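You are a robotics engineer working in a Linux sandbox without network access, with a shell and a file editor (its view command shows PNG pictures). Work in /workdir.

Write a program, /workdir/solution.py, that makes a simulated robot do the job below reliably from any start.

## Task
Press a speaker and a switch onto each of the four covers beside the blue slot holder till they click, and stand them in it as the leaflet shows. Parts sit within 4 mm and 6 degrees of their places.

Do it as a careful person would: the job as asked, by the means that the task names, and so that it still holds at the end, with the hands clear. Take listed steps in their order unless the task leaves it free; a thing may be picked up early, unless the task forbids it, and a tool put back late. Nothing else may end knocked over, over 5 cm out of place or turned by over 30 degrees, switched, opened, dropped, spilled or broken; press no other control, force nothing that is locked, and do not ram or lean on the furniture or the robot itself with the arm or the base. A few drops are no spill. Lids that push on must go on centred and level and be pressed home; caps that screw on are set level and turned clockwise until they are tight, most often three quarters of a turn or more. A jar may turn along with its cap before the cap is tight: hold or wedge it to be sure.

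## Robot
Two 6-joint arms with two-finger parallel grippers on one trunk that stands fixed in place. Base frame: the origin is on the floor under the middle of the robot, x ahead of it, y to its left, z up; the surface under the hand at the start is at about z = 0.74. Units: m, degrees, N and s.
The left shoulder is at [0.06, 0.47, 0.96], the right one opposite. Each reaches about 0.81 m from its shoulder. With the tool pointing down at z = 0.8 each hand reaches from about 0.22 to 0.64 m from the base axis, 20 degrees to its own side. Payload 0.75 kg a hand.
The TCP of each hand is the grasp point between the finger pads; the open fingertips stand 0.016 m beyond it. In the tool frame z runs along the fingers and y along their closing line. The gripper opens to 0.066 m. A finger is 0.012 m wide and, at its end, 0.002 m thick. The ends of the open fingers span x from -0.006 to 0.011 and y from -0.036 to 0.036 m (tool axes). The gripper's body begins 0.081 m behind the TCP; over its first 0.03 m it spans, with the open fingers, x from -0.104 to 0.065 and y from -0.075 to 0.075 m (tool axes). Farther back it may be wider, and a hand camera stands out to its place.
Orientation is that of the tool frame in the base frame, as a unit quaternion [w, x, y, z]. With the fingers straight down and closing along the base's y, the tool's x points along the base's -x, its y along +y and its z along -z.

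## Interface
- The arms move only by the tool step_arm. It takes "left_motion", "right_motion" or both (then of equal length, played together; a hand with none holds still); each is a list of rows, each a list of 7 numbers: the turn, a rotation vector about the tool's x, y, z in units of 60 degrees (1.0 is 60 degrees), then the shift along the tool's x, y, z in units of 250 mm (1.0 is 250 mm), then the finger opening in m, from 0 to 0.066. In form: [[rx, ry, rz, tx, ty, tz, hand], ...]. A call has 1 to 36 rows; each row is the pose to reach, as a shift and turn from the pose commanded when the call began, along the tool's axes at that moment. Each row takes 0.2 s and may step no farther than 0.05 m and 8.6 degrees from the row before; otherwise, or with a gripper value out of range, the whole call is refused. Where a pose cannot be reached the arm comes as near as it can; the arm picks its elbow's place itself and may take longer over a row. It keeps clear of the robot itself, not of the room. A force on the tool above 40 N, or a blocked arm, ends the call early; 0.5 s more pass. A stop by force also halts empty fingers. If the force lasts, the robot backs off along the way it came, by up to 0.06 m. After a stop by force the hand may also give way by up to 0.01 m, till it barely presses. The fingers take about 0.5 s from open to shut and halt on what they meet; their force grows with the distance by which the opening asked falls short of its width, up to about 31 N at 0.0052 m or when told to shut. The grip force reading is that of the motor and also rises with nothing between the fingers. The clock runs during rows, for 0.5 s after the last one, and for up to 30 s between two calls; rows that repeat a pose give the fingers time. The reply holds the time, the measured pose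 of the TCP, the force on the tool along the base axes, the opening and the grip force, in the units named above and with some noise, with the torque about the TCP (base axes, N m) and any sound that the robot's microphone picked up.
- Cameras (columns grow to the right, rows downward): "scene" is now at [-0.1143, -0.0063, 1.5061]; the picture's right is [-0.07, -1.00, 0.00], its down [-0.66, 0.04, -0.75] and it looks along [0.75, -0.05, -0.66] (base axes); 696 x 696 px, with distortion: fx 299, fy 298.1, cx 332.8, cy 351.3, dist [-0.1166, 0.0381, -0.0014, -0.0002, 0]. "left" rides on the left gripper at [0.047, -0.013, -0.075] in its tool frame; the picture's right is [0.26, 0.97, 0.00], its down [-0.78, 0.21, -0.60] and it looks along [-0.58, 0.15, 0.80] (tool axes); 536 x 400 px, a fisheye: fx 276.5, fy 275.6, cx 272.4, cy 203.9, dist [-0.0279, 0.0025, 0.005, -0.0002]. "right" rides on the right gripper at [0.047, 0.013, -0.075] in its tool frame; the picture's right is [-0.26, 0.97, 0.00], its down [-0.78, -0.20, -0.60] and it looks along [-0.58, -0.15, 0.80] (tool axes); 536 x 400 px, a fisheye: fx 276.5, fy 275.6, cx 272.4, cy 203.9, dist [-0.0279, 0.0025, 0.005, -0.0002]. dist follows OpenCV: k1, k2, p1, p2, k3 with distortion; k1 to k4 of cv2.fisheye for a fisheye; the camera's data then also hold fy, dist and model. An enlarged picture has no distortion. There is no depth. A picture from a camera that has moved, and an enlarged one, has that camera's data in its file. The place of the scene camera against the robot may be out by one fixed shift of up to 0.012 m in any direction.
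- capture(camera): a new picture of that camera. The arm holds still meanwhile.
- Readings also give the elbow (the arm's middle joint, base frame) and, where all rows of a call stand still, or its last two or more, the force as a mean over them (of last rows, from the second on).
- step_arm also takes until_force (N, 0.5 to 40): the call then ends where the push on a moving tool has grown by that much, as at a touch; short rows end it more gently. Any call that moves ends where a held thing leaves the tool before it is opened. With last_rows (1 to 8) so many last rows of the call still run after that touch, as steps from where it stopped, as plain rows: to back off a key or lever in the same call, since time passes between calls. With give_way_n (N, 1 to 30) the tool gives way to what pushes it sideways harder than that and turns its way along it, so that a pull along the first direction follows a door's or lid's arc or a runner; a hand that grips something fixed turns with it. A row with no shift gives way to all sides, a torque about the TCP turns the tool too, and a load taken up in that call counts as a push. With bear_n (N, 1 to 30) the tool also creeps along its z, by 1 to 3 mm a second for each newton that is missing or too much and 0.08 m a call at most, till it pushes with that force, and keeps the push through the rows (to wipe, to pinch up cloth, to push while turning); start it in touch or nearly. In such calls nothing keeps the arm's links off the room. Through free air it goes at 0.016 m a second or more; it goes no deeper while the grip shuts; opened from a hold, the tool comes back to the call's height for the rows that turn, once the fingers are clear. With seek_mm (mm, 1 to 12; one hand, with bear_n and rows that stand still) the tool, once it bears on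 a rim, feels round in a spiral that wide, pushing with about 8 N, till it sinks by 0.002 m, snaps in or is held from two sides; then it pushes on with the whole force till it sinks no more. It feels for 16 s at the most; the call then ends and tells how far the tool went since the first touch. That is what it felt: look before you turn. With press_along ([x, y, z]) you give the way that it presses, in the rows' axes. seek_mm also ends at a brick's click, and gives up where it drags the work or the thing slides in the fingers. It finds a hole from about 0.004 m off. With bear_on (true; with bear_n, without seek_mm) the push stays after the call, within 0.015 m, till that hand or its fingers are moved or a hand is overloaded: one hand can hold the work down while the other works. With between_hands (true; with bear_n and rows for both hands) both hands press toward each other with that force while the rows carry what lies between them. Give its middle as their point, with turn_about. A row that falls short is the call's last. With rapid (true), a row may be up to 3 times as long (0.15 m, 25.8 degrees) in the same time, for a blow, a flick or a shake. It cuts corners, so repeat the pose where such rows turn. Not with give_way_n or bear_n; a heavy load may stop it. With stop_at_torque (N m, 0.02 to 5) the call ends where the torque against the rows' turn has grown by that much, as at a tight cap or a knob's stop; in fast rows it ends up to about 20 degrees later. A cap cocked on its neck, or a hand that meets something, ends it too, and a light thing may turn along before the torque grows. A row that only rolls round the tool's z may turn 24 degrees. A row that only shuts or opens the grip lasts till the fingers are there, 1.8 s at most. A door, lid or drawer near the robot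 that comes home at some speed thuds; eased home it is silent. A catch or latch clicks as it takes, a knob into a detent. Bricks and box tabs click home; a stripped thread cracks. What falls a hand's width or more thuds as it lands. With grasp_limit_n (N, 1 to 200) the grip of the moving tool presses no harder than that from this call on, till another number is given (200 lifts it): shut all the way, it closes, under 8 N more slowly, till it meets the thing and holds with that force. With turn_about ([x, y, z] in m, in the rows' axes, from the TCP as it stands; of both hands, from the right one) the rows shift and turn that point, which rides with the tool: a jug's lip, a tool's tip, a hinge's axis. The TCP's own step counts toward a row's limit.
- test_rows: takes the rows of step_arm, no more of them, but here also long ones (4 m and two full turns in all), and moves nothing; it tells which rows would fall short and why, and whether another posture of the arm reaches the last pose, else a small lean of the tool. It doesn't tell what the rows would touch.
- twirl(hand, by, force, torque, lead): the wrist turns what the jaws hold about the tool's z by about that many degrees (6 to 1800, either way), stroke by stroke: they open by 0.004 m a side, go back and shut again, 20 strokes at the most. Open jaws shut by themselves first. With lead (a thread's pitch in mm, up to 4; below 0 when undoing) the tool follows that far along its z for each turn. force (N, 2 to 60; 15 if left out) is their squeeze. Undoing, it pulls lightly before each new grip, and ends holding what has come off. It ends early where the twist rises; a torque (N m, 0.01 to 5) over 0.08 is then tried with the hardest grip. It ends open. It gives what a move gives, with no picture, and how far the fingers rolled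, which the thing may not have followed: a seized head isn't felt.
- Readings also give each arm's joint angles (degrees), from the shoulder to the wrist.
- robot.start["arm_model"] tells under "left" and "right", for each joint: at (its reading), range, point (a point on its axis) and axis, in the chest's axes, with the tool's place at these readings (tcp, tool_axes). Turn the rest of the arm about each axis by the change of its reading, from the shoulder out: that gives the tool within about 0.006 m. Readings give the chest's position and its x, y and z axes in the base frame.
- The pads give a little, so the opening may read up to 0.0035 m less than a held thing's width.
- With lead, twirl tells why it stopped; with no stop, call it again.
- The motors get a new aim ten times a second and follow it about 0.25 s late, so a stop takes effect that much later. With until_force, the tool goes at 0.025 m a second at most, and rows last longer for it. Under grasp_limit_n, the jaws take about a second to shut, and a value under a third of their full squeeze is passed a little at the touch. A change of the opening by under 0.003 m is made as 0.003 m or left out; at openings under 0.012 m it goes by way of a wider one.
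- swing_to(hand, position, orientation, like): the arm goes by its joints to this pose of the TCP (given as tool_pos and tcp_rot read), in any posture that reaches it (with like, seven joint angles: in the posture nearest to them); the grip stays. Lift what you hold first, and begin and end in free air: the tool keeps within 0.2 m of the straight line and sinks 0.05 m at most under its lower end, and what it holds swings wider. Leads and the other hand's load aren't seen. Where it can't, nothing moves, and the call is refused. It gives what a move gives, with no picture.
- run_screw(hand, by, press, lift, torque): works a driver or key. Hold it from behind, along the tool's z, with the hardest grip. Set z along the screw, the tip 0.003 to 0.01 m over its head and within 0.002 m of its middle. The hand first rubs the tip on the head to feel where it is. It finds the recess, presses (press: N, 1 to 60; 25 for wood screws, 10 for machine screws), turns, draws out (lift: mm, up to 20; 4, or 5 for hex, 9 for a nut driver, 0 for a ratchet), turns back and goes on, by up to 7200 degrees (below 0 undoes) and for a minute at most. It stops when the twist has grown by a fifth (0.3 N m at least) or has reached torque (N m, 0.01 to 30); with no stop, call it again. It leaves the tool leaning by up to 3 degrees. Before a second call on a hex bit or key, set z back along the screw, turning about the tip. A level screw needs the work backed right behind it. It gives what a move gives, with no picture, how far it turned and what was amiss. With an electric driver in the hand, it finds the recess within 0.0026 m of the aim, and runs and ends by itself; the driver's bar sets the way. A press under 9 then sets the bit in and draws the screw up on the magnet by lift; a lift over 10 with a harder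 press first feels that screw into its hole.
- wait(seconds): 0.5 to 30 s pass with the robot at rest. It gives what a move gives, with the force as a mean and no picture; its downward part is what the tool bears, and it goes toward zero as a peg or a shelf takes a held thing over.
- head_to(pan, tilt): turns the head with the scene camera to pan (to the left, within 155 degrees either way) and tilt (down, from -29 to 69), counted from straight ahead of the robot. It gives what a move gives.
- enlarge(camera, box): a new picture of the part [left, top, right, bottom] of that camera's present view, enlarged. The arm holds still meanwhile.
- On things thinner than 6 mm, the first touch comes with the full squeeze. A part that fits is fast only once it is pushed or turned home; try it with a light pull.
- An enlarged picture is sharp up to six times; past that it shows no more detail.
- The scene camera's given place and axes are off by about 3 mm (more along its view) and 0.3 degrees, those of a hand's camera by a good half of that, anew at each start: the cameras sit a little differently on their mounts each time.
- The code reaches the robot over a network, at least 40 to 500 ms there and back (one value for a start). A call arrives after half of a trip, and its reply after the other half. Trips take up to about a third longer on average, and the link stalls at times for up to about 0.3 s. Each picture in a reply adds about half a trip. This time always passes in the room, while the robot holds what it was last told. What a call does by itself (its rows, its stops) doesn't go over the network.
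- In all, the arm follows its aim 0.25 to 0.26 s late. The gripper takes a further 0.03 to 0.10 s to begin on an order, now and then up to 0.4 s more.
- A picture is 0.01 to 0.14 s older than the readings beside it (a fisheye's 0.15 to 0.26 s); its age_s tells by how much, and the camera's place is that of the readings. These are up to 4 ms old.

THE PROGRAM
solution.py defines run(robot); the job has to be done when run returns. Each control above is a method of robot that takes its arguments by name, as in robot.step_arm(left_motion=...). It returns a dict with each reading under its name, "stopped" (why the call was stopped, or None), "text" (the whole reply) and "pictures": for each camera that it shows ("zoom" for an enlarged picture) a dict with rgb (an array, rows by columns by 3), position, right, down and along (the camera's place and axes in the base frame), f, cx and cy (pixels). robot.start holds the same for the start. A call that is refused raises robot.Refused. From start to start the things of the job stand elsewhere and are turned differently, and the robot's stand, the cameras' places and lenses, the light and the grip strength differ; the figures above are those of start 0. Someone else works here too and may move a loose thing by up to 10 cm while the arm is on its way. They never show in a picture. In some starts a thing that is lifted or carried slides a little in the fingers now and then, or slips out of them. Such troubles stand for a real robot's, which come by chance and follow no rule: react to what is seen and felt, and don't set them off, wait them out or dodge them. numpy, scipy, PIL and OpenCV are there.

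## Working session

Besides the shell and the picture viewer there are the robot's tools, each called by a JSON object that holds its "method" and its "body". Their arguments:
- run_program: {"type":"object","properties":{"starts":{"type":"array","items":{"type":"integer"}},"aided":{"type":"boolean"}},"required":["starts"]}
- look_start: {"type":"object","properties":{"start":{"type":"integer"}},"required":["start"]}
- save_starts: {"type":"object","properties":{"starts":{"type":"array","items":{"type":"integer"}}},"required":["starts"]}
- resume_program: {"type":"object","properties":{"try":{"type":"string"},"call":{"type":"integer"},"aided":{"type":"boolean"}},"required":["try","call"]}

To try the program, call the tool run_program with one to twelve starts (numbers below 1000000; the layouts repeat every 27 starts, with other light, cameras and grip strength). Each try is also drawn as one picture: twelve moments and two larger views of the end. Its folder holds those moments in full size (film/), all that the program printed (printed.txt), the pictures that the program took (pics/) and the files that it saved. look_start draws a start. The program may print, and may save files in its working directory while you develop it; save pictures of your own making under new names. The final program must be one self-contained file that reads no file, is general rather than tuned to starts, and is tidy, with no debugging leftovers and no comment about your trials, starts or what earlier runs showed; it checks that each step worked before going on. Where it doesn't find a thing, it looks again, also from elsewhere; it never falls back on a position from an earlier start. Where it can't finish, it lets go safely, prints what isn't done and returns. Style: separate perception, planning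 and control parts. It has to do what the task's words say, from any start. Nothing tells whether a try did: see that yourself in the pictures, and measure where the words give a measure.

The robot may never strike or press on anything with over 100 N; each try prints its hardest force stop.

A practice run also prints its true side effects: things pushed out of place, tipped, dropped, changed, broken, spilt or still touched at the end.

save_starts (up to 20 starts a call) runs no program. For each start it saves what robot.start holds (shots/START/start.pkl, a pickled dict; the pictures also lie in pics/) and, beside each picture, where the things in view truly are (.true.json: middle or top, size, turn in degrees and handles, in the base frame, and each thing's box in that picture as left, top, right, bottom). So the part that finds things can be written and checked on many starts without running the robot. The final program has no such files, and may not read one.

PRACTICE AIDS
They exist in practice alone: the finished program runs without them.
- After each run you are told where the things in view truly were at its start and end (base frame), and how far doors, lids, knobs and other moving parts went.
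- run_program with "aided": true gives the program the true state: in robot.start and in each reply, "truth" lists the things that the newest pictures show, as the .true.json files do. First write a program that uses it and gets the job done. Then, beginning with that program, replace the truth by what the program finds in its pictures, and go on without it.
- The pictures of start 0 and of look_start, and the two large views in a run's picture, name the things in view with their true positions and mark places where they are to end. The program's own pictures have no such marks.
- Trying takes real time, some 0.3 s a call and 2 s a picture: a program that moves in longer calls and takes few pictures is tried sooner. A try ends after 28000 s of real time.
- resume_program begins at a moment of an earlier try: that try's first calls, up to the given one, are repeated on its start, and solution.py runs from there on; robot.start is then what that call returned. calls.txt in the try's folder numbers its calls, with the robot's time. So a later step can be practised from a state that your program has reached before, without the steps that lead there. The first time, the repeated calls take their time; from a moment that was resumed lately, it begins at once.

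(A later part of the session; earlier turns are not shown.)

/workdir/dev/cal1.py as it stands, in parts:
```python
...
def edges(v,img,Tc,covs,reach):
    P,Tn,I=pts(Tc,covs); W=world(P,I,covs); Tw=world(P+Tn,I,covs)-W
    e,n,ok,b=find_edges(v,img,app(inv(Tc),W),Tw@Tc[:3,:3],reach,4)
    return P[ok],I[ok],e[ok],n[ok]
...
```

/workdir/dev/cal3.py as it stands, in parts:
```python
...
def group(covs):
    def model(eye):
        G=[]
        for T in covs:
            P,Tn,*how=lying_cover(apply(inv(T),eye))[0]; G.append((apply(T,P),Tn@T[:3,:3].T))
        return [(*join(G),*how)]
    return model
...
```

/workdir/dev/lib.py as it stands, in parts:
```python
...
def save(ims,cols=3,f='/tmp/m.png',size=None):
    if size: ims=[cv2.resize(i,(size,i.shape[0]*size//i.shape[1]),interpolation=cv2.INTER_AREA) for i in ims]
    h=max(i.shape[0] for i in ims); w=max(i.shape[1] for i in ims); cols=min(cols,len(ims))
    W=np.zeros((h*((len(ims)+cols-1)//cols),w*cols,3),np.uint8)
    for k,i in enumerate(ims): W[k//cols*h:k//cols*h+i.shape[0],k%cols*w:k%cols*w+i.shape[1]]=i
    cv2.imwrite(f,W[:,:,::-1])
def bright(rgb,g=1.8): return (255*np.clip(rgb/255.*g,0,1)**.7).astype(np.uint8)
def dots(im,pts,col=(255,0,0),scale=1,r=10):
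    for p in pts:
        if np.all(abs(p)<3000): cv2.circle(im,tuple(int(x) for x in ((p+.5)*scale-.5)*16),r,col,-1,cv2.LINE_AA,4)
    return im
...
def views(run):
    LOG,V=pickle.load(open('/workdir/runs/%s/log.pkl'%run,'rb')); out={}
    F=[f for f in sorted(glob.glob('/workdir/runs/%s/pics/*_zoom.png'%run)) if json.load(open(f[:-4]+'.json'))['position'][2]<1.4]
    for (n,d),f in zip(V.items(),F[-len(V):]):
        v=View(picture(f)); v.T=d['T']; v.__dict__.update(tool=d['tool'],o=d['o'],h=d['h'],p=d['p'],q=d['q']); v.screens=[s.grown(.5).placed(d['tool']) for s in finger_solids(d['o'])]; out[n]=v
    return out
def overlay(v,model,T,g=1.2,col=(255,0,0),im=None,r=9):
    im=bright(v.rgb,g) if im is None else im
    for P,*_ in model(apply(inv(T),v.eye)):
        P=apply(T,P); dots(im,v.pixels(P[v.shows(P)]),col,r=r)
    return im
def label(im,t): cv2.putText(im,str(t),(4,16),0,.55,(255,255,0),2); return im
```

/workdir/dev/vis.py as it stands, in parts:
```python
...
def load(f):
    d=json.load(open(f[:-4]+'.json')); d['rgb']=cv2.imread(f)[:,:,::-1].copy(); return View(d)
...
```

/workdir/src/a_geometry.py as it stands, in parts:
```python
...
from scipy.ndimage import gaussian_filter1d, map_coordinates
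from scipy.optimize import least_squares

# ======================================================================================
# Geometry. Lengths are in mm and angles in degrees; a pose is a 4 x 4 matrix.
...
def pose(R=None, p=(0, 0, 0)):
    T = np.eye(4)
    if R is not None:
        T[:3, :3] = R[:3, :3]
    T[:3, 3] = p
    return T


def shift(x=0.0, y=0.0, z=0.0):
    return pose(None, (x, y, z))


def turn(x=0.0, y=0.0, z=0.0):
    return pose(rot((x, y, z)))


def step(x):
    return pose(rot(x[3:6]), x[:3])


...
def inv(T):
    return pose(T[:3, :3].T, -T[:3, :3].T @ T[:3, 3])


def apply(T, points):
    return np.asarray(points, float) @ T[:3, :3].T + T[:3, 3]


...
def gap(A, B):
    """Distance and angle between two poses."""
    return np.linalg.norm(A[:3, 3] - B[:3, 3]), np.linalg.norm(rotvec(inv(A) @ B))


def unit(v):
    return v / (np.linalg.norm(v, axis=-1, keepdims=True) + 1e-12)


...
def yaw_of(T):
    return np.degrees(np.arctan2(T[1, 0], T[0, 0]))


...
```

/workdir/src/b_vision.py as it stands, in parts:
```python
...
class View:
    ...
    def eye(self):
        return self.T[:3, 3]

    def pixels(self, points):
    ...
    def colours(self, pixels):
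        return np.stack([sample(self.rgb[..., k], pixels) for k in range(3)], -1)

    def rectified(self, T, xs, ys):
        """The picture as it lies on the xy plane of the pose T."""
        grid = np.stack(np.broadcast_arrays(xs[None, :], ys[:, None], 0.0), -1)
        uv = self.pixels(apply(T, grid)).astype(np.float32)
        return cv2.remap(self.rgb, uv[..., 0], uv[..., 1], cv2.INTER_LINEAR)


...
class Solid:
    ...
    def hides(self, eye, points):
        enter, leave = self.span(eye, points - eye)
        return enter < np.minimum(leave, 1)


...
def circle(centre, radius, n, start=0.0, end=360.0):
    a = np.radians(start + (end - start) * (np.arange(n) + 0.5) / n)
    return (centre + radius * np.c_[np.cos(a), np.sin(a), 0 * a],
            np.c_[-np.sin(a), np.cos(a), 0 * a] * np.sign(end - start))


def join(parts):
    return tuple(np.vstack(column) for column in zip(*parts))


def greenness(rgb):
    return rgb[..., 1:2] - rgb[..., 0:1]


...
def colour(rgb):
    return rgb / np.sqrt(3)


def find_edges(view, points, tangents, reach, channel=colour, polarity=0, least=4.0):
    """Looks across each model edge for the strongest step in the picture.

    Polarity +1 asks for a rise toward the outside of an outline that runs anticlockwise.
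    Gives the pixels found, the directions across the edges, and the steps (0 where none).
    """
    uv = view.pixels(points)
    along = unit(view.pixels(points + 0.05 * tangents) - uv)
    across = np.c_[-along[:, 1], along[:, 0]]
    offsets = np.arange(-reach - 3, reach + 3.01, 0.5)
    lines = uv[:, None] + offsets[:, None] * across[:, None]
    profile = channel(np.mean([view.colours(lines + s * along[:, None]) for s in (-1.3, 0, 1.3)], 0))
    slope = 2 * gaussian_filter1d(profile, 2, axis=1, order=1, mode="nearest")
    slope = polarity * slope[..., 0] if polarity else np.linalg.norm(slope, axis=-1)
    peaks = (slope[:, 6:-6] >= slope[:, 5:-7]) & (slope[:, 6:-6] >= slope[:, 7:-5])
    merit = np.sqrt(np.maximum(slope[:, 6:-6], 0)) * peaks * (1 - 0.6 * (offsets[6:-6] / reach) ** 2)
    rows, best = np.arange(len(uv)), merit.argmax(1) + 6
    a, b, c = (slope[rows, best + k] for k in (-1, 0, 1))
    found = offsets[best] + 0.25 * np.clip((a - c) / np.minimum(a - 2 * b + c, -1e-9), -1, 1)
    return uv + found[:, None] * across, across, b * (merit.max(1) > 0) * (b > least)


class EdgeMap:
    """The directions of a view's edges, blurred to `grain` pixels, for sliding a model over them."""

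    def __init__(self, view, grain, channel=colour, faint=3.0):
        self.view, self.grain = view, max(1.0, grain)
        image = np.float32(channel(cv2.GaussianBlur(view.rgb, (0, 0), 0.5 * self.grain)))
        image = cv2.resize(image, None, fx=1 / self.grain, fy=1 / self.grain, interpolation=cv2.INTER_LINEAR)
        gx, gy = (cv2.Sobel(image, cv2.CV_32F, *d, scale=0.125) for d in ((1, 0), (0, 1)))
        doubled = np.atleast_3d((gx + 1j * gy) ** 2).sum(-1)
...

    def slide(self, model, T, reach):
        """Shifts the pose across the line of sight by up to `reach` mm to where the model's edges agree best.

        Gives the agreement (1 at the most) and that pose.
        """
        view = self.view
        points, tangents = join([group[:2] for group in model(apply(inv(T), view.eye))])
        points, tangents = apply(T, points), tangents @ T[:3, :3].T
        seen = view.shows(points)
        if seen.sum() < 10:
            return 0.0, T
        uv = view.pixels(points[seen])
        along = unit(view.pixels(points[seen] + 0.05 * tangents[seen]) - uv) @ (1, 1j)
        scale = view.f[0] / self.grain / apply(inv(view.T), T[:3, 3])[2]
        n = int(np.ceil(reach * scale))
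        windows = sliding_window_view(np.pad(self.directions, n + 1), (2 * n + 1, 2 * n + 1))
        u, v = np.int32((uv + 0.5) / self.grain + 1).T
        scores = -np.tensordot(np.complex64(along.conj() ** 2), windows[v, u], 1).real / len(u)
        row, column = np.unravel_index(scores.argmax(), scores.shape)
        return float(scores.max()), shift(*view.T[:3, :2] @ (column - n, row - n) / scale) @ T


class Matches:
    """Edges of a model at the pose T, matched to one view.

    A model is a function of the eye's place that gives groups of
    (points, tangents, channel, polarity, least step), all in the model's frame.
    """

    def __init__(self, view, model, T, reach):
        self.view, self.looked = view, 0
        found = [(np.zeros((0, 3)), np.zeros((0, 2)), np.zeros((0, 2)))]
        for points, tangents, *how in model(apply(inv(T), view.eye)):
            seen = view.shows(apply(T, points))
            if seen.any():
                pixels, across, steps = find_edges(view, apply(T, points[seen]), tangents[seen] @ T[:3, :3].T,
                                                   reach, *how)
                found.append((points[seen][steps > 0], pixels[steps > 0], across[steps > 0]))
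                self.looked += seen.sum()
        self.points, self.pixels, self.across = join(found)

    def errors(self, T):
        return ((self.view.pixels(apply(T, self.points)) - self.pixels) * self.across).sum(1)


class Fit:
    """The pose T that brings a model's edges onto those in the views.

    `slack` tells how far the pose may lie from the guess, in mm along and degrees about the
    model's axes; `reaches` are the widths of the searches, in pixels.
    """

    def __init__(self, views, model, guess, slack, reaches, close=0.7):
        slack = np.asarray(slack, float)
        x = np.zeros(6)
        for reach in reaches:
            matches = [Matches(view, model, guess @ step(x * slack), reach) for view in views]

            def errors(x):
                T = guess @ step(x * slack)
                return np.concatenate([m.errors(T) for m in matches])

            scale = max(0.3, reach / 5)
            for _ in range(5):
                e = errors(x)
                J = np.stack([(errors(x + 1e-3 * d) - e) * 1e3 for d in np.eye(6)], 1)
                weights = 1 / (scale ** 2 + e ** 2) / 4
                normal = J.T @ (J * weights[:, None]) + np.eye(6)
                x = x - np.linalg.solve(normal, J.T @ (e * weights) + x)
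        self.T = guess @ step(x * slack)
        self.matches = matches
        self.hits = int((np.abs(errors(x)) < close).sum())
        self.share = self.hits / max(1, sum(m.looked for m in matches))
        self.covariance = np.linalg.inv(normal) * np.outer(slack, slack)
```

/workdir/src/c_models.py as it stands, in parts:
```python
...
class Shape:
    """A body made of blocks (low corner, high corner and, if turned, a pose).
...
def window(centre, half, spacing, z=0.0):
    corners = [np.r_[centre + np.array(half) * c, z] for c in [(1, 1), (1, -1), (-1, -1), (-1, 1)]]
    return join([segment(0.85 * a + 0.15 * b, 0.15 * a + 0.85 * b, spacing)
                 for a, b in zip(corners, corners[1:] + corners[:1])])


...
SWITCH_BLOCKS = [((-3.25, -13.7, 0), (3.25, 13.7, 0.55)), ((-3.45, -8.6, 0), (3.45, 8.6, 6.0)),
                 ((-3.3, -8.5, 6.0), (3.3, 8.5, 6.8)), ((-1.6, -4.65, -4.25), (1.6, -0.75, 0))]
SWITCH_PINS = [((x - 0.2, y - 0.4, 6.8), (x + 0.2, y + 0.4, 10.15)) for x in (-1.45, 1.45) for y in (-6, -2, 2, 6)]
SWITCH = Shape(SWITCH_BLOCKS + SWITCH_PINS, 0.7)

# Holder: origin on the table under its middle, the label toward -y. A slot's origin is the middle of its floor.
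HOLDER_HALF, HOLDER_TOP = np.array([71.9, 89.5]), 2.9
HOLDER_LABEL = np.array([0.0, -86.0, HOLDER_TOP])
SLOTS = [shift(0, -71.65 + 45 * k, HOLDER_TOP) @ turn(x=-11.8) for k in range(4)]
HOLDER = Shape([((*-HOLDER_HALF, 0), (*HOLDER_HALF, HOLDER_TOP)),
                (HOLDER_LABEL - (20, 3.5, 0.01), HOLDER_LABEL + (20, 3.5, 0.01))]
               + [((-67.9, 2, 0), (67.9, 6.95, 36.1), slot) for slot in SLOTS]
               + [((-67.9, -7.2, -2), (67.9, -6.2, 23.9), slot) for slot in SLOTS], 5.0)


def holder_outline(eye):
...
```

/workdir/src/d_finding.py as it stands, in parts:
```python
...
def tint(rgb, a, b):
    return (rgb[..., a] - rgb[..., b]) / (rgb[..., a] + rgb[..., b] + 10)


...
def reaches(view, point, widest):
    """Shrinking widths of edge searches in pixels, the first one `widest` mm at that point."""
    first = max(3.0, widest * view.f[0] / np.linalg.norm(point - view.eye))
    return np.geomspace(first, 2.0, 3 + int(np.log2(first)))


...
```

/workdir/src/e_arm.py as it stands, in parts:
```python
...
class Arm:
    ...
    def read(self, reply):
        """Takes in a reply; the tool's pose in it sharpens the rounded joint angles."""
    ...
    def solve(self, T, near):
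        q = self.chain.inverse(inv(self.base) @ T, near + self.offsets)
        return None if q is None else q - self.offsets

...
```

View /tmp/m.png

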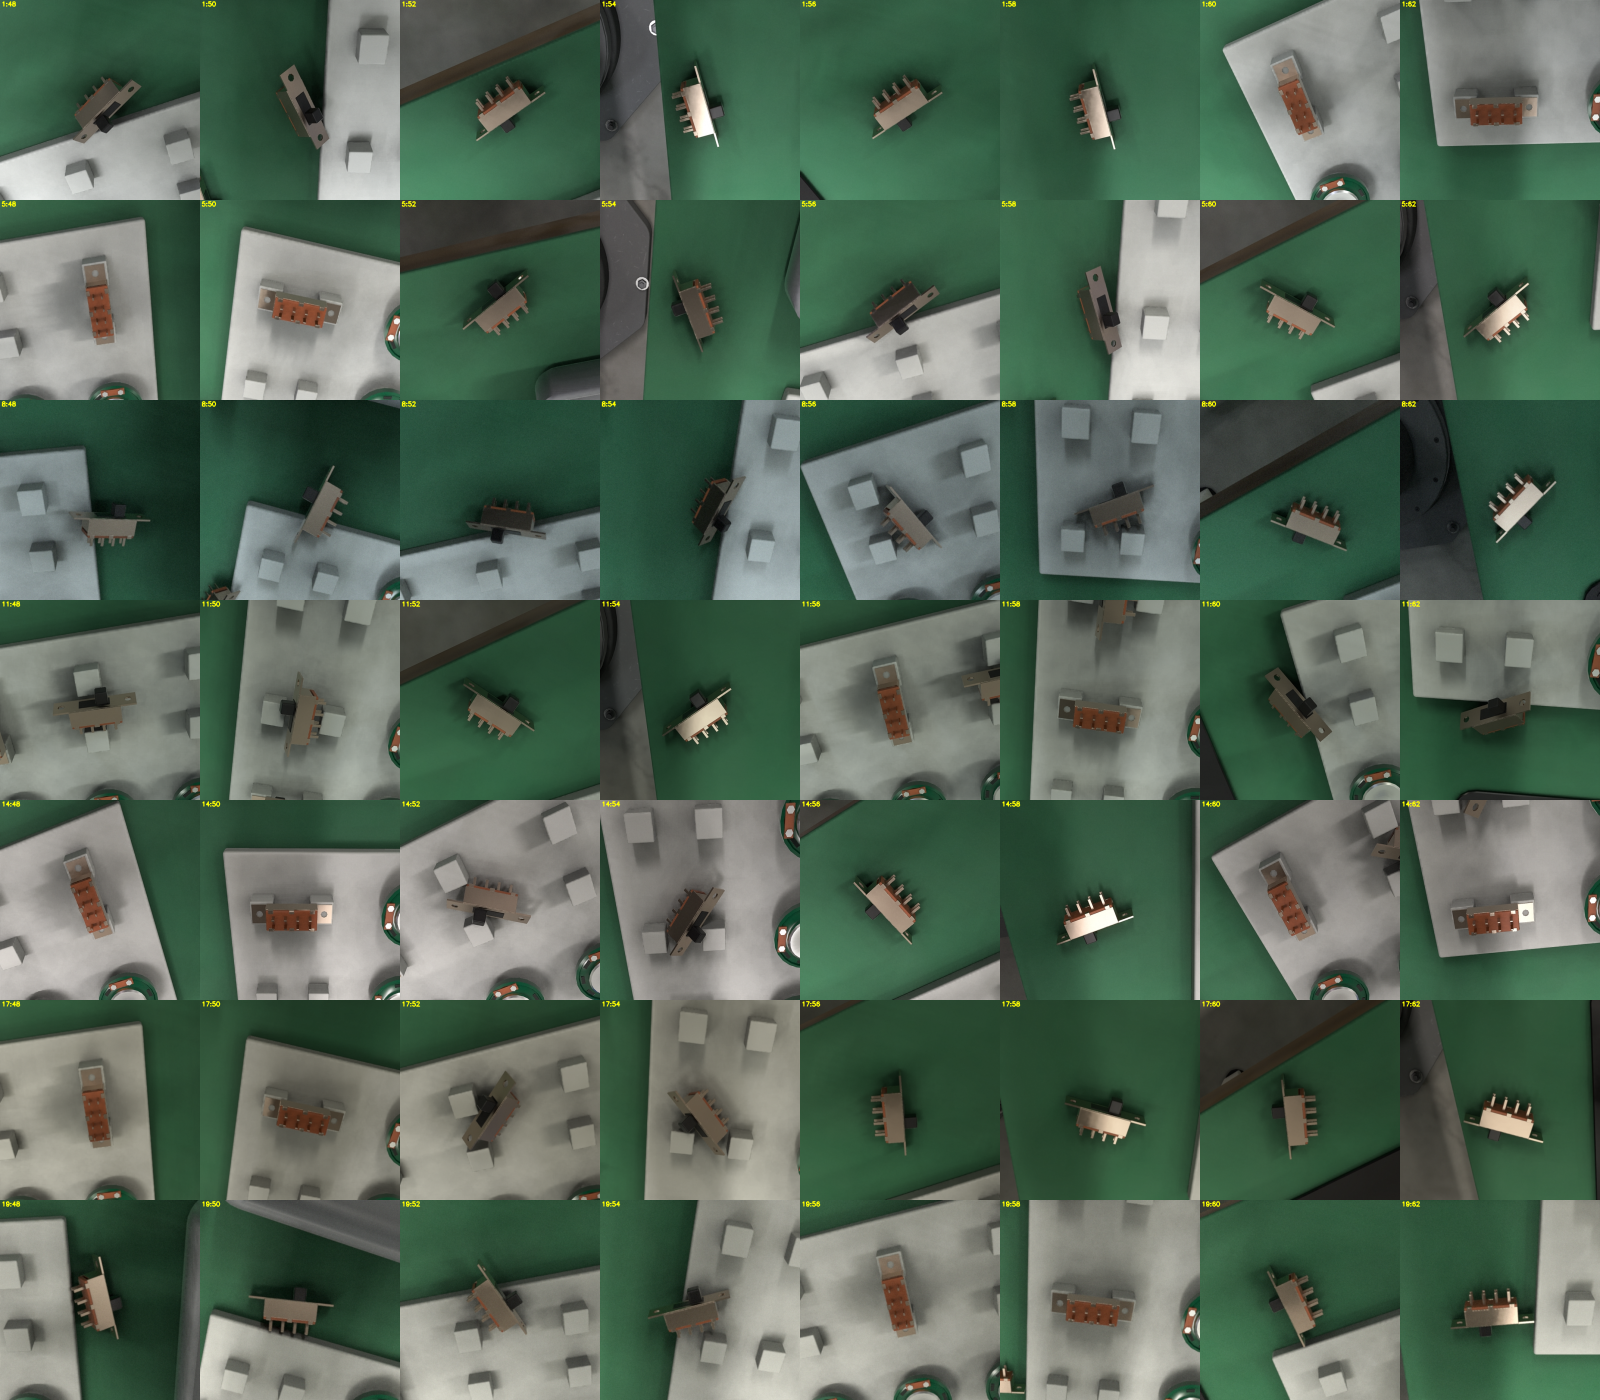

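```bash
cd /workdir && python3 - <<'E'
p='src/b_vision.py'; s=open(p).read()
a=s.index("class EdgeMap:"); b=s.index("    def slide(")
s=s[:a]+'''def edge_directions(image, faint=3.0):
    """The direction across the edge at each pixel, as a complex number of twice the angle and of length 0 to 1."""
    gx, gy = (cv2.Sobel(np.float32(image), cv2.CV_32F, *d, scale=0.125) for d in ((1, 0), (0, 1)))
    doubled = np.atleast_3d((gx + 1j * gy) ** 2).sum(-1)
    return np.complex64(doubled / (np.abs(doubled) + faint ** 2))


class EdgeMap:
    """The directions of a view's edges, blurred to `grain` pixels, for sliding a model over them."""

    def __init__(self, view, grain, channel=colour):
        self.view, self.grain = view, max(1.0, grain)
        image = channel(cv2.GaussianBlur(view.rgb, (0, 0), 0.5 * self.grain))
        self.directions = edge_directions(cv2.resize(image, None, fx=1 / self.grain, fy=1 / self.grain))

'''+s[b:]
s=s.replace('''class Matches:
''','''def facing(direction):
    """A turn that takes z to the direction."""
    z = unit(np.asarray(direction, float))
    x = unit(np.cross((0.01, 0.02, 1) if abs(z[2]) < 0.9 else (1, 0, 0), z))
    return pose(np.c_[x, np.cross(z, x), z])


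class Templates:
    """The edges of a small model as seen from all sides, for finding it however it lies."""

    def __init__(self, model, middle, radius, grain, sides=220, rolls=32):
        self.grain, self.half = grain, int(radius / grain) + 1
        self.poses, cells, values = [], [], []
        for k in range(sides):
            z, a = (2 * k + 1) / sides - 1, 2.39996 * k
            side = inv(facing((np.sqrt(1 - z * z) * np.cos(a), np.sqrt(1 - z * z) * np.sin(a), z))) @ shift(*-middle)
            points, tangents = join([group[:2] for group in model(apply(inv(side), (0, 0, -140)))])
            points, tangents = apply(side, points)[:, :2] @ (1, 1j), (tangents @ side[:3, :3].T)[:, :2] @ (1, 1j)
            weights = -(tangents.conj() / (np.abs(tangents) + 1e-6)) ** 2 * np.abs(tangents)
            weights /= np.abs(weights).sum() ** 0.6 * 100 ** 0.4
            for roll in np.arange(rolls) * 360 / rolls:
                spin = np.exp(1j * np.radians(roll))
                at = np.round(points * spin / grain) + self.half * (1 + 1j)
                self.poses.append(turn(z=roll) @ side)
                cells.append(np.int32(at.imag * (2 * self.half + 1) + at.real))
                values.append(np.complex64(weights / spin ** 2))
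        self.matrix = csr_matrix((np.concatenate(values), np.concatenate(cells), np.cumsum([0, *map(len, cells)])),
                                 (len(cells), (2 * self.half + 1) ** 2))

    def search(self, view, point, reach, count):
        """The likeliest poses whose middle lies within `reach` mm of the point, unlike one another."""
        n, plane = int(reach / self.grain), shift(*point) @ facing(point - view.eye)
        fine = np.arange(-3 * (n + self.half) - 1, 3 * (n + self.half) + 2) * self.grain / 3
        image = cv2.GaussianBlur(colour(view.rectified(plane, fine, fine)), (0, 0), 1.2)[1::3, 1::3]
        windows = sliding_window_view(edge_directions(image), (2 * n + 1, 2 * n + 1)).reshape(-1, (2 * n + 1) ** 2)
        scores = (self.matrix @ windows).real
        found = []
        for k in np.argsort(-scores.max(1))[:40 * count]:
            row, column = divmod(scores[k].argmax(), 2 * n + 1)
            T = plane @ shift(self.grain * (column - n), self.grain * (row - n)) @ self.poses[k]
            if len(found) < count and all(np.any(np.greater(gap(T, other), (3, 22))) for other in found):
                found.append(T)
        return found


class Matches:
''')
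open(p,'w').write(s)
p='src/a_geometry.py'; s=open(p).read()
s=s.replace("from scipy.optimize import least_squares\n","from scipy.optimize import least_squares\nfrom scipy.sparse import csr_matrix\n")
open(p,'w').write(s)
p='src/c_models.py'; s=open(p).read()
s=s.replace('''SWITCH = Shape(SWITCH_BLOCKS + SWITCH_PINS, 0.7)
''','''SWITCH = Shape(SWITCH_BLOCKS + SWITCH_PINS, 0.7)
SWITCH_MIDDLE = np.array([0.0, 0.0, 3.0])
SWITCH_HOLES = [join([circle((0, y, z), 1.1, 10) for y in (-11.15, 11.15)]) for z in (-0.01, 0.56)]
SWITCH_FACE = join([SWITCH_HOLES[0], window((0, 0), (1.7, 4.8), 0.7, -0.01)])


def switch(eye):
    points, tangents = SWITCH_HOLES[1] if eye[2] > 0 else SWITCH_FACE
    seen = ~SWITCH.hides(eye, points) & (abs(eye[2]) > 0.25 * np.linalg.norm(eye))
    return SWITCH(eye) + [(points[seen], tangents[seen], colour, 0, 3.0)]

''')
open(p,'w').write(s)
E
cat > dev/t5.py <<'E'
exec(open('dev/lib.py').read())
t=time.time(); TP=Templates(switch,SWITCH_MIDDLE,16,.6); print(time.time()-t)
ims=[]; out={}
for s in (1,5,8,11,14,17,19):
    V=views('014_start%d'%s); tr=[t for t in json.load(open('shots/%d/pics/000_scene.true.json'%s))['things'] if 'switch' in t['name']]
    for k,(n,v) in enumerate([(n,v) for n,v in V.items() if n>45]):
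        t=time.time(); H=TP.search(v,v.p,6,8); t1=time.time()-t
        F=[Fit([v],switch,T,(2,2,2,12,12,12),reaches(v,v.p,1.2)) for T in H]; b=int(np.argmax([f.hits*f.share**.5 for f in F])); f=F[b]; out[s,n]=f.T
        print(s,n,'%.1f %.1f'%(t1,time.time()-t),b,'%d %.2f'%(f.hits,f.share),apply(f.T,SWITCH_MIDDLE)-v.p,'tilt %.0f/%d yaw %.0f/%d'%(np.degrees(np.arccos(f.T[2,2])),tr[k//2]['tilt'],yaw_of(f.T),tr[k//2]['yaw']),sorted([x.hits for x in F])[-3:])
        im=overlay(v,switch,f.T,r=12); u=v.pixels(v.p).astype(int); h=int(20*v.f[0]/np.linalg.norm(v.eye-v.p)*1.1); im=im[max(0,u[1]-h):u[1]+h,max(0,u[0]-h):u[0]+h]
        ims.append(label(cv2.resize(im,(200,200),interpolation=cv2.INTER_AREA),'%d:%d'%(s,n)))
save(ims,8); pickle.dump(out,open('/tmp/sw.pkl','wb'))
E
python3 dev/t5.py
```

```text
0.515190601348877
1 48 1.1 1.4 0 223 0.57 [ 0.15  0.3  -2.28] tilt 138/138 yaw -150/-150 [59, 74, 223]
1 50 1.1 1.4 4 173 0.49 [ 0.04 -0.08 -1.24] tilt 138/138 yaw -150/-150 [99, 106, 173]
1 52 1.1 1.5 1 298 0.62 [-1.49  1.77  4.61] tilt 109/90 yaw -163/-163 [281, 290, 298]
1 54 1.1 1.5 4 276 0.58 [-0.38 -2.33 -4.55] tilt 85/90 yaw 110/-163 [234, 268, 276]
1 56 1.1 1.5 4 275 0.56 [ 2.64 -1.67 -7.84] tilt 109/90 yaw 132/-168 [263, 274, 275]
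1 58 1.1 1.5 3 347 0.73 [-2.02 -2.25 -5.31] tilt 85/90 yaw -94/-168 [238, 329, 347]
1 60 1.1 1.4 0 201 0.49 [-2.92 -0.02  2.25] tilt 1/0 yaw 94/-86 [134, 139, 201]
1 62 1.0 1.3 4 228 0.58 [-1.48 -0.7  -1.1 ] tilt 1/0 yaw 94/-86 [117, 148, 228]
5 48 1.0 1.4 3 187 0.45 [-1.18 -0.24  0.67] tilt 3/0 yaw -92/-92 [152, 155, 187]
5 50 1.0 1.3 1 296 0.71 [-0.58 -0.3  -1.7 ] tilt 3/0 yaw 88/-92 [182, 200, 296]
5 52 1.0 1.4 2 290 0.59 [ 1.12 -0.01 -5.93] tilt 75/90 yaw -34/30 [274, 281, 290]
5 54 1.0 1.3 6 276 0.58 [-1.7  -1.64 -2.57] tilt 99/90 yaw -48/30 [242, 271, 276]
5 56 1.0 1.3 2 151 0.40 [-0.49 -0.91 -0.83] tilt 138/134 yaw -173/-170 [86, 90, 151]
5 58 0.9 1.3 1 121 0.32 [ 2.45 -2.63  0.56] tilt 76/134 yaw -160/-170 [119, 121, 121]
5 60 1.0 1.3 1 324 0.65 [ 2.74 -4.04 -8.13] tilt 72/90 yaw -72/-52 [266, 274, 324]
5 62 1.0 1.3 6 249 0.61 [-0.3  -5.37 -8.32] tilt 73/90 yaw -46/-52 [236, 249, 250]
8 48 1.0 1.3 6 242 0.52 [ 7.03  5.47 -0.49] tilt 69/86 yaw 78/87 [209, 241, 242]
8 50 0.9 1.3 7 297 0.58 [ 6.42  0.62 -4.22] tilt 80/86 yaw -92/87 [251, 263, 297]
8 52 0.9 1.2 6 185 0.47 [ 5.35  0.66 -2.05] tilt 127/127 yaw 169/177 [105, 168, 185]
8 54 0.9 1.2 4 90 0.23 [ 2.74  2.72 -0.4 ] tilt 24/127 yaw -25/177 [63, 82, 90]
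8 56 0.9 1.3 0 267 0.54 [ 5.21  1.39 -0.9 ] tilt 78/72 yaw -177/111 [251, 260, 267]
8 58 0.9 1.2 1 305 0.61 [ 5.06  0.26 -2.39] tilt 72/72 yaw -71/111 [220, 253, 305]
8 60 0.9 1.2 4 301 0.61 [5.57 1.22 3.95] tilt 112/90 yaw -52/131 [272, 286, 301]
8 62 0.9 1.3 4 260 0.53 [ 5.41  0.09 -0.2 ] tilt 107/90 yaw -89/131 [235, 259, 260]
11 48 0.9 1.3 2 194 0.49 [ 0.65 -2.05 -2.01] tilt 102/102 yaw -6/-4 [124, 131, 194]
11 50 0.9 1.3 2 184 0.46 [ 0.13 -2.93 -1.92] tilt 101/102 yaw 2/-4 [104, 127, 184]
11 52 1.0 1.3 1 285 0.58 [ 2.15 -3.21 -3.61] tilt 73/90 yaw 161/-55 [265, 266, 285]
11 54 1.0 1.3 2 254 0.63 [-0.22 -6.27 -8.87] tilt 72/90 yaw -47/-55 [254, 259, 262]
11 56 1.0 1.3 1 190 0.46 [-1.36 -2.04  1.02] tilt 0/0 yaw -92/-92 [142, 149, 190]
11 58 0.9 1.3 1 256 0.62 [-0.23 -2.64 -1.59] tilt 0/0 yaw 88/-92 [132, 138, 256]
11 60 1.0 1.3 0 196 0.54 [-0.56 -1.95 -1.41] tilt 125/121 yaw -88/-92 [124, 176, 196]
11 62 1.0 1.3 4 136 0.39 [-1.04 -1.5   0.68] tilt 123/121 yaw -91/-92 [68, 98, 136]
14 48 1.0 1.3 3 202 0.49 [-4.7  -2.37  2.15] tilt 1/0 yaw 89/-90 [154, 201, 202]
14 50 0.9 1.3 0 301 0.75 [-3.47 -2.79 -1.54] tilt 1/0 yaw 89/-90 [181, 188, 301]
14 52 0.9 1.3 0 240 0.58 [-3.31 -2.79 -1.08] tilt 132/133 yaw 144/144 [73, 205, 240]
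14 54 1.0 1.3 2 163 0.42 [ 3.38 -4.02 -1.92] tilt 67/133 yaw 177/144 [105, 109, 163]
14 56 0.9 1.3 0 293 0.60 [-1.32 -3.69 -2.29] tilt 106/90 yaw 145/106 [277, 284, 293]
14 58 1.0 1.3 0 334 0.70 [-3.75 -2.8   2.01] tilt 112/90 yaw -98/106 [326, 327, 334]
14 60 0.9 1.2 2 224 0.58 [-2.64 -3.1  -0.72] tilt 1/0 yaw 90/-90 [161, 194, 224]
14 62 0.9 1.3 0 279 0.68 [-2.96 -3.08 -1.03] tilt 0/0 yaw 89/-90 [175, 181, 279]
17 48 0.9 1.3 0 181 0.44 [-0.47 -1.91  2.29] tilt 1/0 yaw -92/-92 [121, 154, 181]
17 50 0.9 1.3 5 173 0.34 [ 0.85 -4.11 -3.25] tilt 70/0 yaw -22/-92 [116, 122, 173]
17 52 1.0 1.3 7 140 0.37 [ 0.82 -3.2  -1.48] tilt 124/124 yaw 41/41 [76, 97, 140]
17 54 1.0 1.3 1 214 0.50 [ 0.47 -3.37 -1.66] tilt 124/124 yaw 42/41 [60, 90, 214]
17 56 1.0 1.3 0 358 0.70 [ 1.38 -2.88 -2.39] tilt 89/90 yaw 57/-106 [297, 341, 358]
17 58 1.0 1.3 5 255 0.52 [ 2.23 -5.13 -1.1 ] tilt 69/90 yaw 156/-106 [247, 248, 255]
17 60 1.0 1.3 0 286 0.56 [ 1.85 -4.13 -4.76] tilt 94/90 yaw -67/67 [268, 283, 286]
17 62 1.0 1.4 1 358 0.73 [ 1.03 -3.63  2.84] tilt 112/90 yaw 79/67 [342, 344, 358]
19 48 1.0 1.4 4 249 0.52 [  3.78   0.68 -10.21] tilt 86/69 yaw -164/101 [241, 249, 252]
19 50 1.0 1.4 0 320 0.65 [-3.15 -1.22 -1.08] tilt 71/69 yaw -78/101 [253, 311, 320]
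19 52 1.0 1.3 0 244 0.49 [-1.72 -1.72 -3.27] tilt 79/90 yaw 114/-132 [123, 155, 244]
19 54 1.0 1.3 5 239 0.50 [-3.44 -1.15  3.99] tilt 70/90 yaw -83/-132 [233, 235, 239]
19 56 1.0 1.3 4 190 0.46 [-4.01  0.05  1.87] tilt 1/0 yaw 90/-90 [158, 183, 190]
19 58 1.0 1.3 2 208 0.50 [-2.91 -0.58 -1.5 ] tilt 1/0 yaw -90/-90 [186, 205, 208]
19 60 1.0 1.3 3 257 0.53 [-1.14 -0.66  4.05] tilt 101/90 yaw -175/97 [229, 246, 257]
19 62 0.9 1.3 1 320 0.68 [-3.14 -1.09  2.83] tilt 113/90 yaw -85/97 [283, 307, 320]
```

View /tmp/m.png

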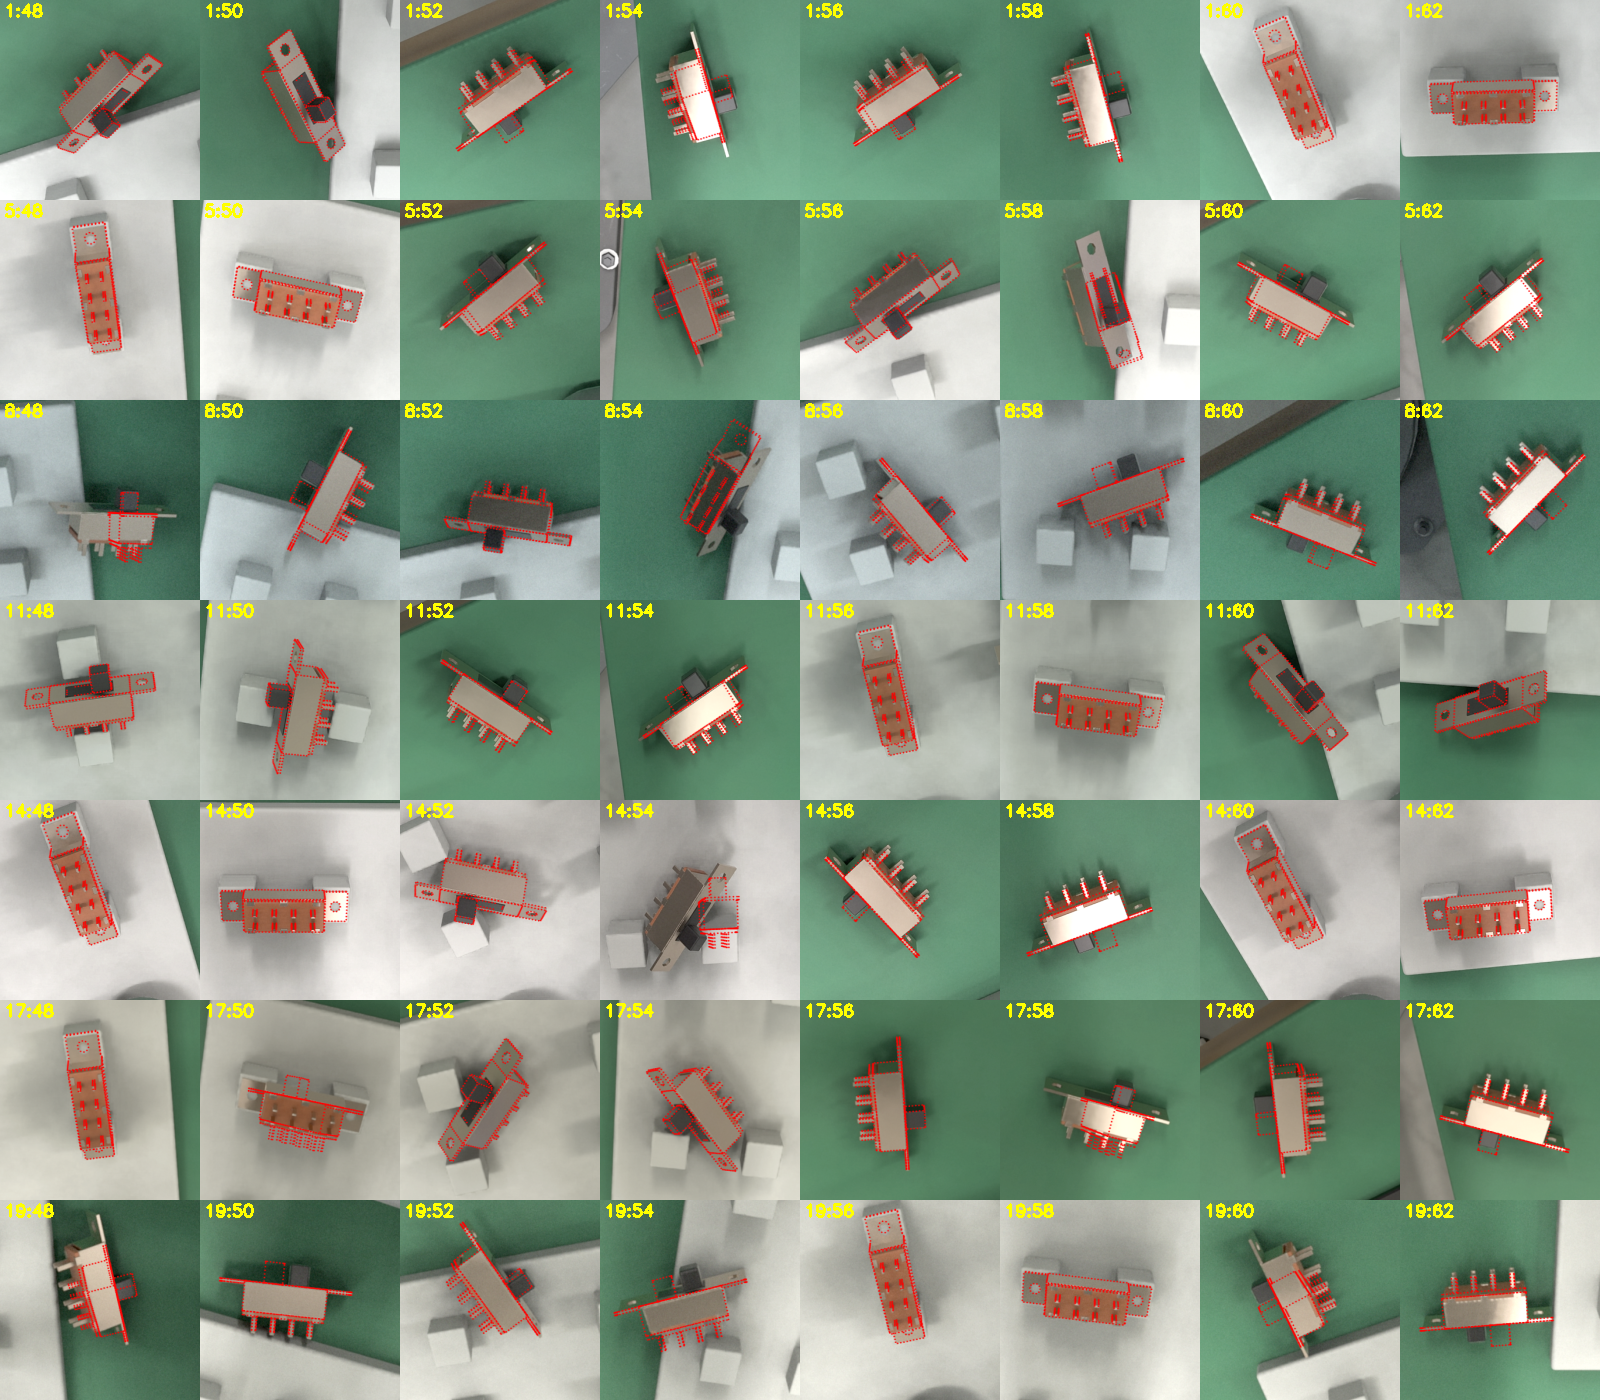

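```bash
cd /workdir && python3 - <<'E'
p='src/b_vision.py'; s=open(p).read()
s=s.replace('''def greenness(''','''def distinct(points, tangents, eye, spacing):
    """The edge points that neither run toward the eye nor fall on another edge as seen from there."""
    axes = facing(eye)[:3, :2] @ (1, 1j)
    at, along = points @ axes * np.linalg.norm(eye) / np.linalg.norm(points - eye, axis=1), tangents @ axes
    kept = np.flatnonzero(np.abs(along) > 0.3)
    at, length, along = at[kept], np.abs(along[kept]), along[kept] / np.abs(along[kept])
    apart = (at[None] - at[:, None]) / along[:, None]
    same = ((np.abs(apart.imag) < 0.3 * spacing) & (np.abs(apart.real) < 0.6 * spacing * length[:, None])
            & (np.abs((along[None] / along[:, None]).imag) < 0.5))
    kept = kept[~np.triu(same, 1).any(0)]
    return points[kept], tangents[kept]


def greenness(''')
a=s.index("class Fit:")
s=s[:a]+'''class Fit:
    """The pose T that brings a model's edges onto those in the views.

    `slack` tells how far the pose may lie from the guess, in mm along and degrees about the model's
    axes; `reaches` are the widths of the searches, and `play` how far each view may be off, in pixels.
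    """

    def __init__(self, views, model, guess, slack, reaches, play=0.0):
        slack = np.asarray(slack, float)
        x = np.zeros(6 + 2 * len(views))
        for reach in reaches:
            offsets = play * x[6:].reshape(-1, 2)
            self.matches = [Matches(view, model, guess @ step(x[:6] * slack), reach, offset)
                            for view, offset in zip(views, offsets)]

            def errors(x):
                T = guess @ step(x[:6] * slack)
                return np.concatenate([m.errors(T, play * own) for m, own in zip(self.matches, x[6:].reshape(-1, 2))])

            scale = max(0.3, reach / 5)
            for _ in range(4):
                e = errors(x)
                J = np.stack([(errors(x + 1e-3 * d) - e) * 1e3 for d in np.eye(len(x))], 1)
                weights = 1 / (scale ** 2 + e ** 2) / 4
                normal = J.T @ (J * weights[:, None]) + np.eye(len(x))
                x = x - np.linalg.solve(normal, J.T @ (e * weights) + x)
        self.T, self.offsets = guess @ step(x[:6] * slack), play * x[6:].reshape(-1, 2)
        self.hits = int((np.abs(errors(x)) < 0.7).sum())
        self.share = self.hits / max(1, sum(m.looked for m in self.matches))
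        self.covariance = np.linalg.inv(normal)[:6, :6] * np.outer(slack, slack)


'''
s=s.replace("def find_edges(view, points, tangents, reach, channel","def find_edges(view, points, tangents, reach, offset, channel")
s=s.replace('''    uv = view.pixels(points)
    along = unit(view.pixels(points + 0.05 * tangents) - uv)
    across = np.c_[-along[:, 1], along[:, 0]]
    offsets = np.arange(-reach - 3, reach + 3.01, 0.5)
    lines = uv[:, None] + offsets[:, None] * across[:, None]''','''    uv = view.pixels(points) + offset
    along = unit(view.pixels(points + 0.05 * tangents) + offset - uv)
    across = np.c_[-along[:, 1], along[:, 0]]
    steps = np.arange(-reach - 3, reach + 3.01, 0.5)
    lines = uv[:, None] + steps[:, None] * across[:, None]''')
s=s.replace("(offsets[6:-6] / reach)","(steps[6:-6] / reach)").replace("found = offsets[best] +","found = steps[best] +")
s=s.replace("def __init__(self, view, model, T, reach):","def __init__(self, view, model, T, reach, offset):").replace("reach, *how)","reach, offset, *how)")
s=s.replace('''    def errors(self, T):
        return ((self.view.pixels(apply(T, self.points)) - self.pixels)''','''    def errors(self, T, offset):
        return ((self.view.pixels(apply(T, self.points)) + offset - self.pixels)''')
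open(p,'w').write(s)
p='src/c_models.py'; s=open(p).read()
s=s.replace("    return SWITCH(eye) + [(points[seen], tangents[seen], colour, 0, 3.0)]","    return [(*distinct(*join([SWITCH(eye)[0][:2], (points[seen], tangents[seen])]), eye, 0.7), colour, 0, 2.0)]")
s=s.replace('''SWITCH_MIDDLE =''','''SWITCH_KNOB = np.array([0.0, -2.7, -2.8])
SWITCH_MIDDLE =''')
open(p,'w').write(s)
p='src/d_finding.py'; s=open(p).read()
s=s.rstrip()+'''


def crossing(eyes, points):
    """The point nearest to the lines of sight from the eyes through the points."""
    across = [np.eye(3) - np.outer(d, d) for d in unit(np.array(points) - eyes)]
    return np.linalg.solve(sum(across), sum(m @ eye for m, eye in zip(across, eyes)))


def knob_shows(views, T):
    """How plainly the black knob lies where this pose of a switch has it, and not at its slot's other end."""
    evidence = 0.0
    for view in views:
        darkness = []
        for side in (1, -1):
            points = SWITCH_KNOB * (1, side, 1) + 0.9 * (2 * Shape.CORNERS - 1)
            seen = ~np.any([s.hides(apply(inv(T), view.eye), points) for s in SWITCH.solids[:3]], 0)
            rgb = view.colours(view.pixels(apply(T, points)))
            darkness.append(np.mean(seen * (np.log(rgb.max(1) + 10) + 4 * np.abs(tint(rgb, 1, 0)))))
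            darkness[-1] = darkness[-1] / max(seen.mean(), 1e-6), seen.mean()
        evidence += (darkness[1][0] - darkness[0][0]) * min(darkness[0][1], darkness[1][1])
    return evidence


class SwitchFinder:
    def __init__(self):
        self.templates = Templates(switch, SWITCH_MIDDLE, 16, 0.6)

    def find(self, views, point, reach):
        """The switch within `reach` mm of the point, however it lies, from two views."""
        eyes = np.array([view.eye for view in views])
        maps = [EdgeMap(view, 0.5 * view.f[0] / np.linalg.norm(point - view.eye)) for view in views]
        guesses = []
        for view in views:
            for T in self.templates.search(view, point, reach, 30):
                (a, A), (b, B) = (edges.slide(switch, T, 1 if edges.view is view else 5) for edges in maps)
                middle = crossing(eyes, [apply(A, SWITCH_MIDDLE), apply(B, SWITCH_MIDDLE)])
                guesses.append((a + b, shift(*middle - apply(T, SWITCH_MIDDLE)) @ T))
        guesses.sort(key=lambda guess: -guess[0])
        best = max((self.refine(views, T) for _, T in guesses[:8]), key=lambda fit: fit.share * fit.hits ** 0.5)
        return self.refine(views, max((best.T, best.T @ turn(z=180)), key=lambda T: knob_shows(views, T)))

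    @staticmethod
    def refine(views, guess):
        per_mm = views[0].f[0] / np.linalg.norm(guess[:3, 3] - views[0].eye)
        return Fit(views, switch, guess, (2, 2, 2, 12, 12, 12), np.r_[1.3, 1.0, 0.7, 0.5, 0.35, 0.3] * per_mm, 0.3 * per_mm)


'''
open(p,'w').write(s)
E
cat > dev/t5.py <<'E'
exec(open('dev/lib.py').read())
SF=SwitchFinder(); ims=[]; out={}
for s in (1,5,8,11,14,17,19):
    V=views('014_start%d'%s); tr=[t for t in json.load(open('shots/%d/pics/000_scene.true.json'%s))['things'] if 'switch' in t['name']]
    W=[v for n,v in V.items() if n>45]
    for k in range(4):
        vs=W[2*k:2*k+2]; t=time.time(); f=SF.find(vs,vs[0].p,7); out[s,k]=f.T
        print(s,k,'%.1f'%(time.time()-t),'%d %.2f'%(f.hits,f.share),apply(f.T,SWITCH_MIDDLE)-vs[0].p,'tilt %.0f/%d slope %.0f'%(np.degrees(np.arccos(f.T[2,2])),tr[k]['tilt'],np.degrees(np.arcsin(f.T[2,1]))),'knob %.2f'%knob_shows(vs,f.T),f.offsets[0].round(1))
        for v,o in zip(vs,f.offsets):
            v.c=v.c+o; im=overlay(v,switch,f.T,r=12); u=v.pixels(apply(f.T,SWITCH_MIDDLE)).astype(int); h=int(18*v.f[0]/np.linalg.norm(v.eye-v.p)*1.1); im=im[max(0,u[1]-h):u[1]+h,max(0,u[0]-h):u[0]+h]
            ims.append(label(cv2.resize(im,(200,200),interpolation=cv2.INTER_AREA),'%d:%d'%(s,k)))
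save(ims,8); pickle.dump(out,open('/workdir/dev/sw.pkl','wb'))
E
python3 dev/t5.py
```

```text
1 0 2.9 362 0.60 [ 0.1   0.18 -1.53] tilt 138/138 slope -1 knob 1.21 [ 1.1 -2.2]
1 1 2.9 293 0.52 [-0.58  0.79 -1.47] tilt 86/90 slope 0 knob 1.52 [4.  0.7]
1 2 2.9 300 0.53 [-1.54 -0.14 -1.02] tilt 87/90 slope -0 knob 1.62 [2.8 2.6]
1 3 2.8 349 0.58 [-1.52 -0.52 -0.92] tilt 0/0 slope 0 knob 0.00 [ 0.9 -0.9]
5 0 2.9 382 0.68 [-0.19 -0.42 -1.58] tilt 0/0 slope 0 knob 0.00 [0.4 1.4]
5 1 3.0 365 0.60 [-1.21 -0.66 -2.08] tilt 90/90 slope 0 knob 2.49 [2.  1.8]
5 2 3.1 372 0.61 [-0.3  -0.88 -1.55] tilt 135/134 slope -7 knob 1.28 [0.5 1.4]
5 3 3.3 388 0.56 [-0.42 -2.14 -1.43] tilt 90/90 slope 1 knob 1.97 [1.3 1.3]
8 0 3.2 358 0.63 [ 6.13  1.29 -3.22] tilt 86/86 slope 19 knob 1.51 [ 2.9 -0.1]
8 1 3.1 387 0.55 [ 5.18  0.45 -2.18] tilt 127/127 slope 13 knob 2.59 [3.6 1.5]
8 2 3.1 300 0.62 [ 5.38  0.55 -2.17] tilt 71/72 slope -1 knob 1.35 [3.1 1.1]
8 3 3.1 373 0.60 [ 5.88  0.85 -0.52] tilt 89/90 slope -0 knob 2.08 [2.4 3.2]
11 0 3.3 353 0.57 [ 0.38 -2.5  -2.01] tilt 102/102 slope 0 knob 1.37 [3.7 1.5]
11 1 3.5 387 0.56 [-0.22 -2.48 -1.41] tilt 90/90 slope 0 knob 2.27 [2.4 1.6]
11 2 3.2 366 0.62 [-0.21 -2.53 -1.44] tilt 1/0 slope 0 knob 0.00 [1.5 0.4]
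11 3 3.5 332 0.56 [-0.71 -2.2  -1.88] tilt 122/121 slope -21 knob 0.55 [2.6 1.9]
14 0 3.3 394 0.66 [-3.48 -2.78 -1.03] tilt 0/0 slope 0 knob 0.00 [-0.5  0.8]
14 1 3.4 377 0.59 [-3.46 -3.08 -1.83] tilt 133/133 slope -1 knob 1.31 [2.3 2.4]
14 2 3.2 209 0.46 [-3.29 -2.87  2.6 ] tilt 106/90 slope 0 knob 0.93 [ 1.7 -0.1]
14 3 3.1 398 0.66 [-2.65 -3.24 -1.14] tilt 0/0 slope 0 knob 0.00 [0.9 0.9]
17 0 3.0 351 0.60 [ 0.97 -2.43 -1.24] tilt 0/0 slope 0 knob 0.00 [1.7 0.6]
17 1 3.1 347 0.54 [ 0.56 -3.27 -1.41] tilt 124/124 slope 1 knob 1.19 [1.3 1.5]
17 2 3.2 352 0.59 [ 0.95 -3.09 -1.77] tilt 90/90 slope 1 knob 2.15 [2.9 0.7]
17 3 3.3 300 0.53 [ 1.24 -3.86 -1.13] tilt 90/90 slope 0 knob 1.98 [4.  0.4]
19 0 3.6 273 0.55 [-3.07 -1.08 -1.03] tilt 69/69 slope 0 knob 1.72 [ 2.  -0.2]
19 1 3.5 347 0.54 [-2.69 -1.25 -1.37] tilt 90/90 slope -0 knob 1.54 [3.3 1.9]
19 2 3.3 337 0.57 [-2.82 -0.47 -1.26] tilt 0/0 slope 0 knob 0.00 [2.3 0.8]
19 3 3.4 344 0.59 [-2.72 -1.45 -0.94] tilt 89/90 slope 0 knob 2.41 [3.7 2.5]
```

```bash
cd /workdir && cat > dev/t6.py <<'E'
exec(open('dev/lib.py').read())
P=pickle.load(open('dev/sw.pkl','rb')); ims=[]
for s,k in ((14,2),(1,1),(11,0),(5,0),(1,0),(8,3)):
    vs=[v for n,v in views('014_start%d'%s).items() if n>45][2*k:2*k+2]; f=SwitchFinder.refine(vs,P[s,k])
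    for v,o in zip(vs,f.offsets):
        v.c=v.c+o; u=v.pixels(apply(f.T,SWITCH_MIDDLE)).astype(int); h=int(16*v.f[0]/np.linalg.norm(v.eye-v.p)*1.05); x0,y0=max(0,u[0]-h),max(0,u[1]-h)
        sc=400/(2*h); im=cv2.resize(bright(v.rgb,1.2)[y0:y0+2*h,x0:x0+2*h],(400,400),interpolation=cv2.INTER_CUBIC)
        Q=apply(f.T,switch(apply(inv(f.T),v.eye))[0][0]); dots(im,v.pixels(Q)-(x0,y0),(0,0,255),sc,11); ims.append(label(im,'%d:%d'%(s,k)))
save(ims,4)
E
python3 dev/t6.py
```

```text
(no output)
```

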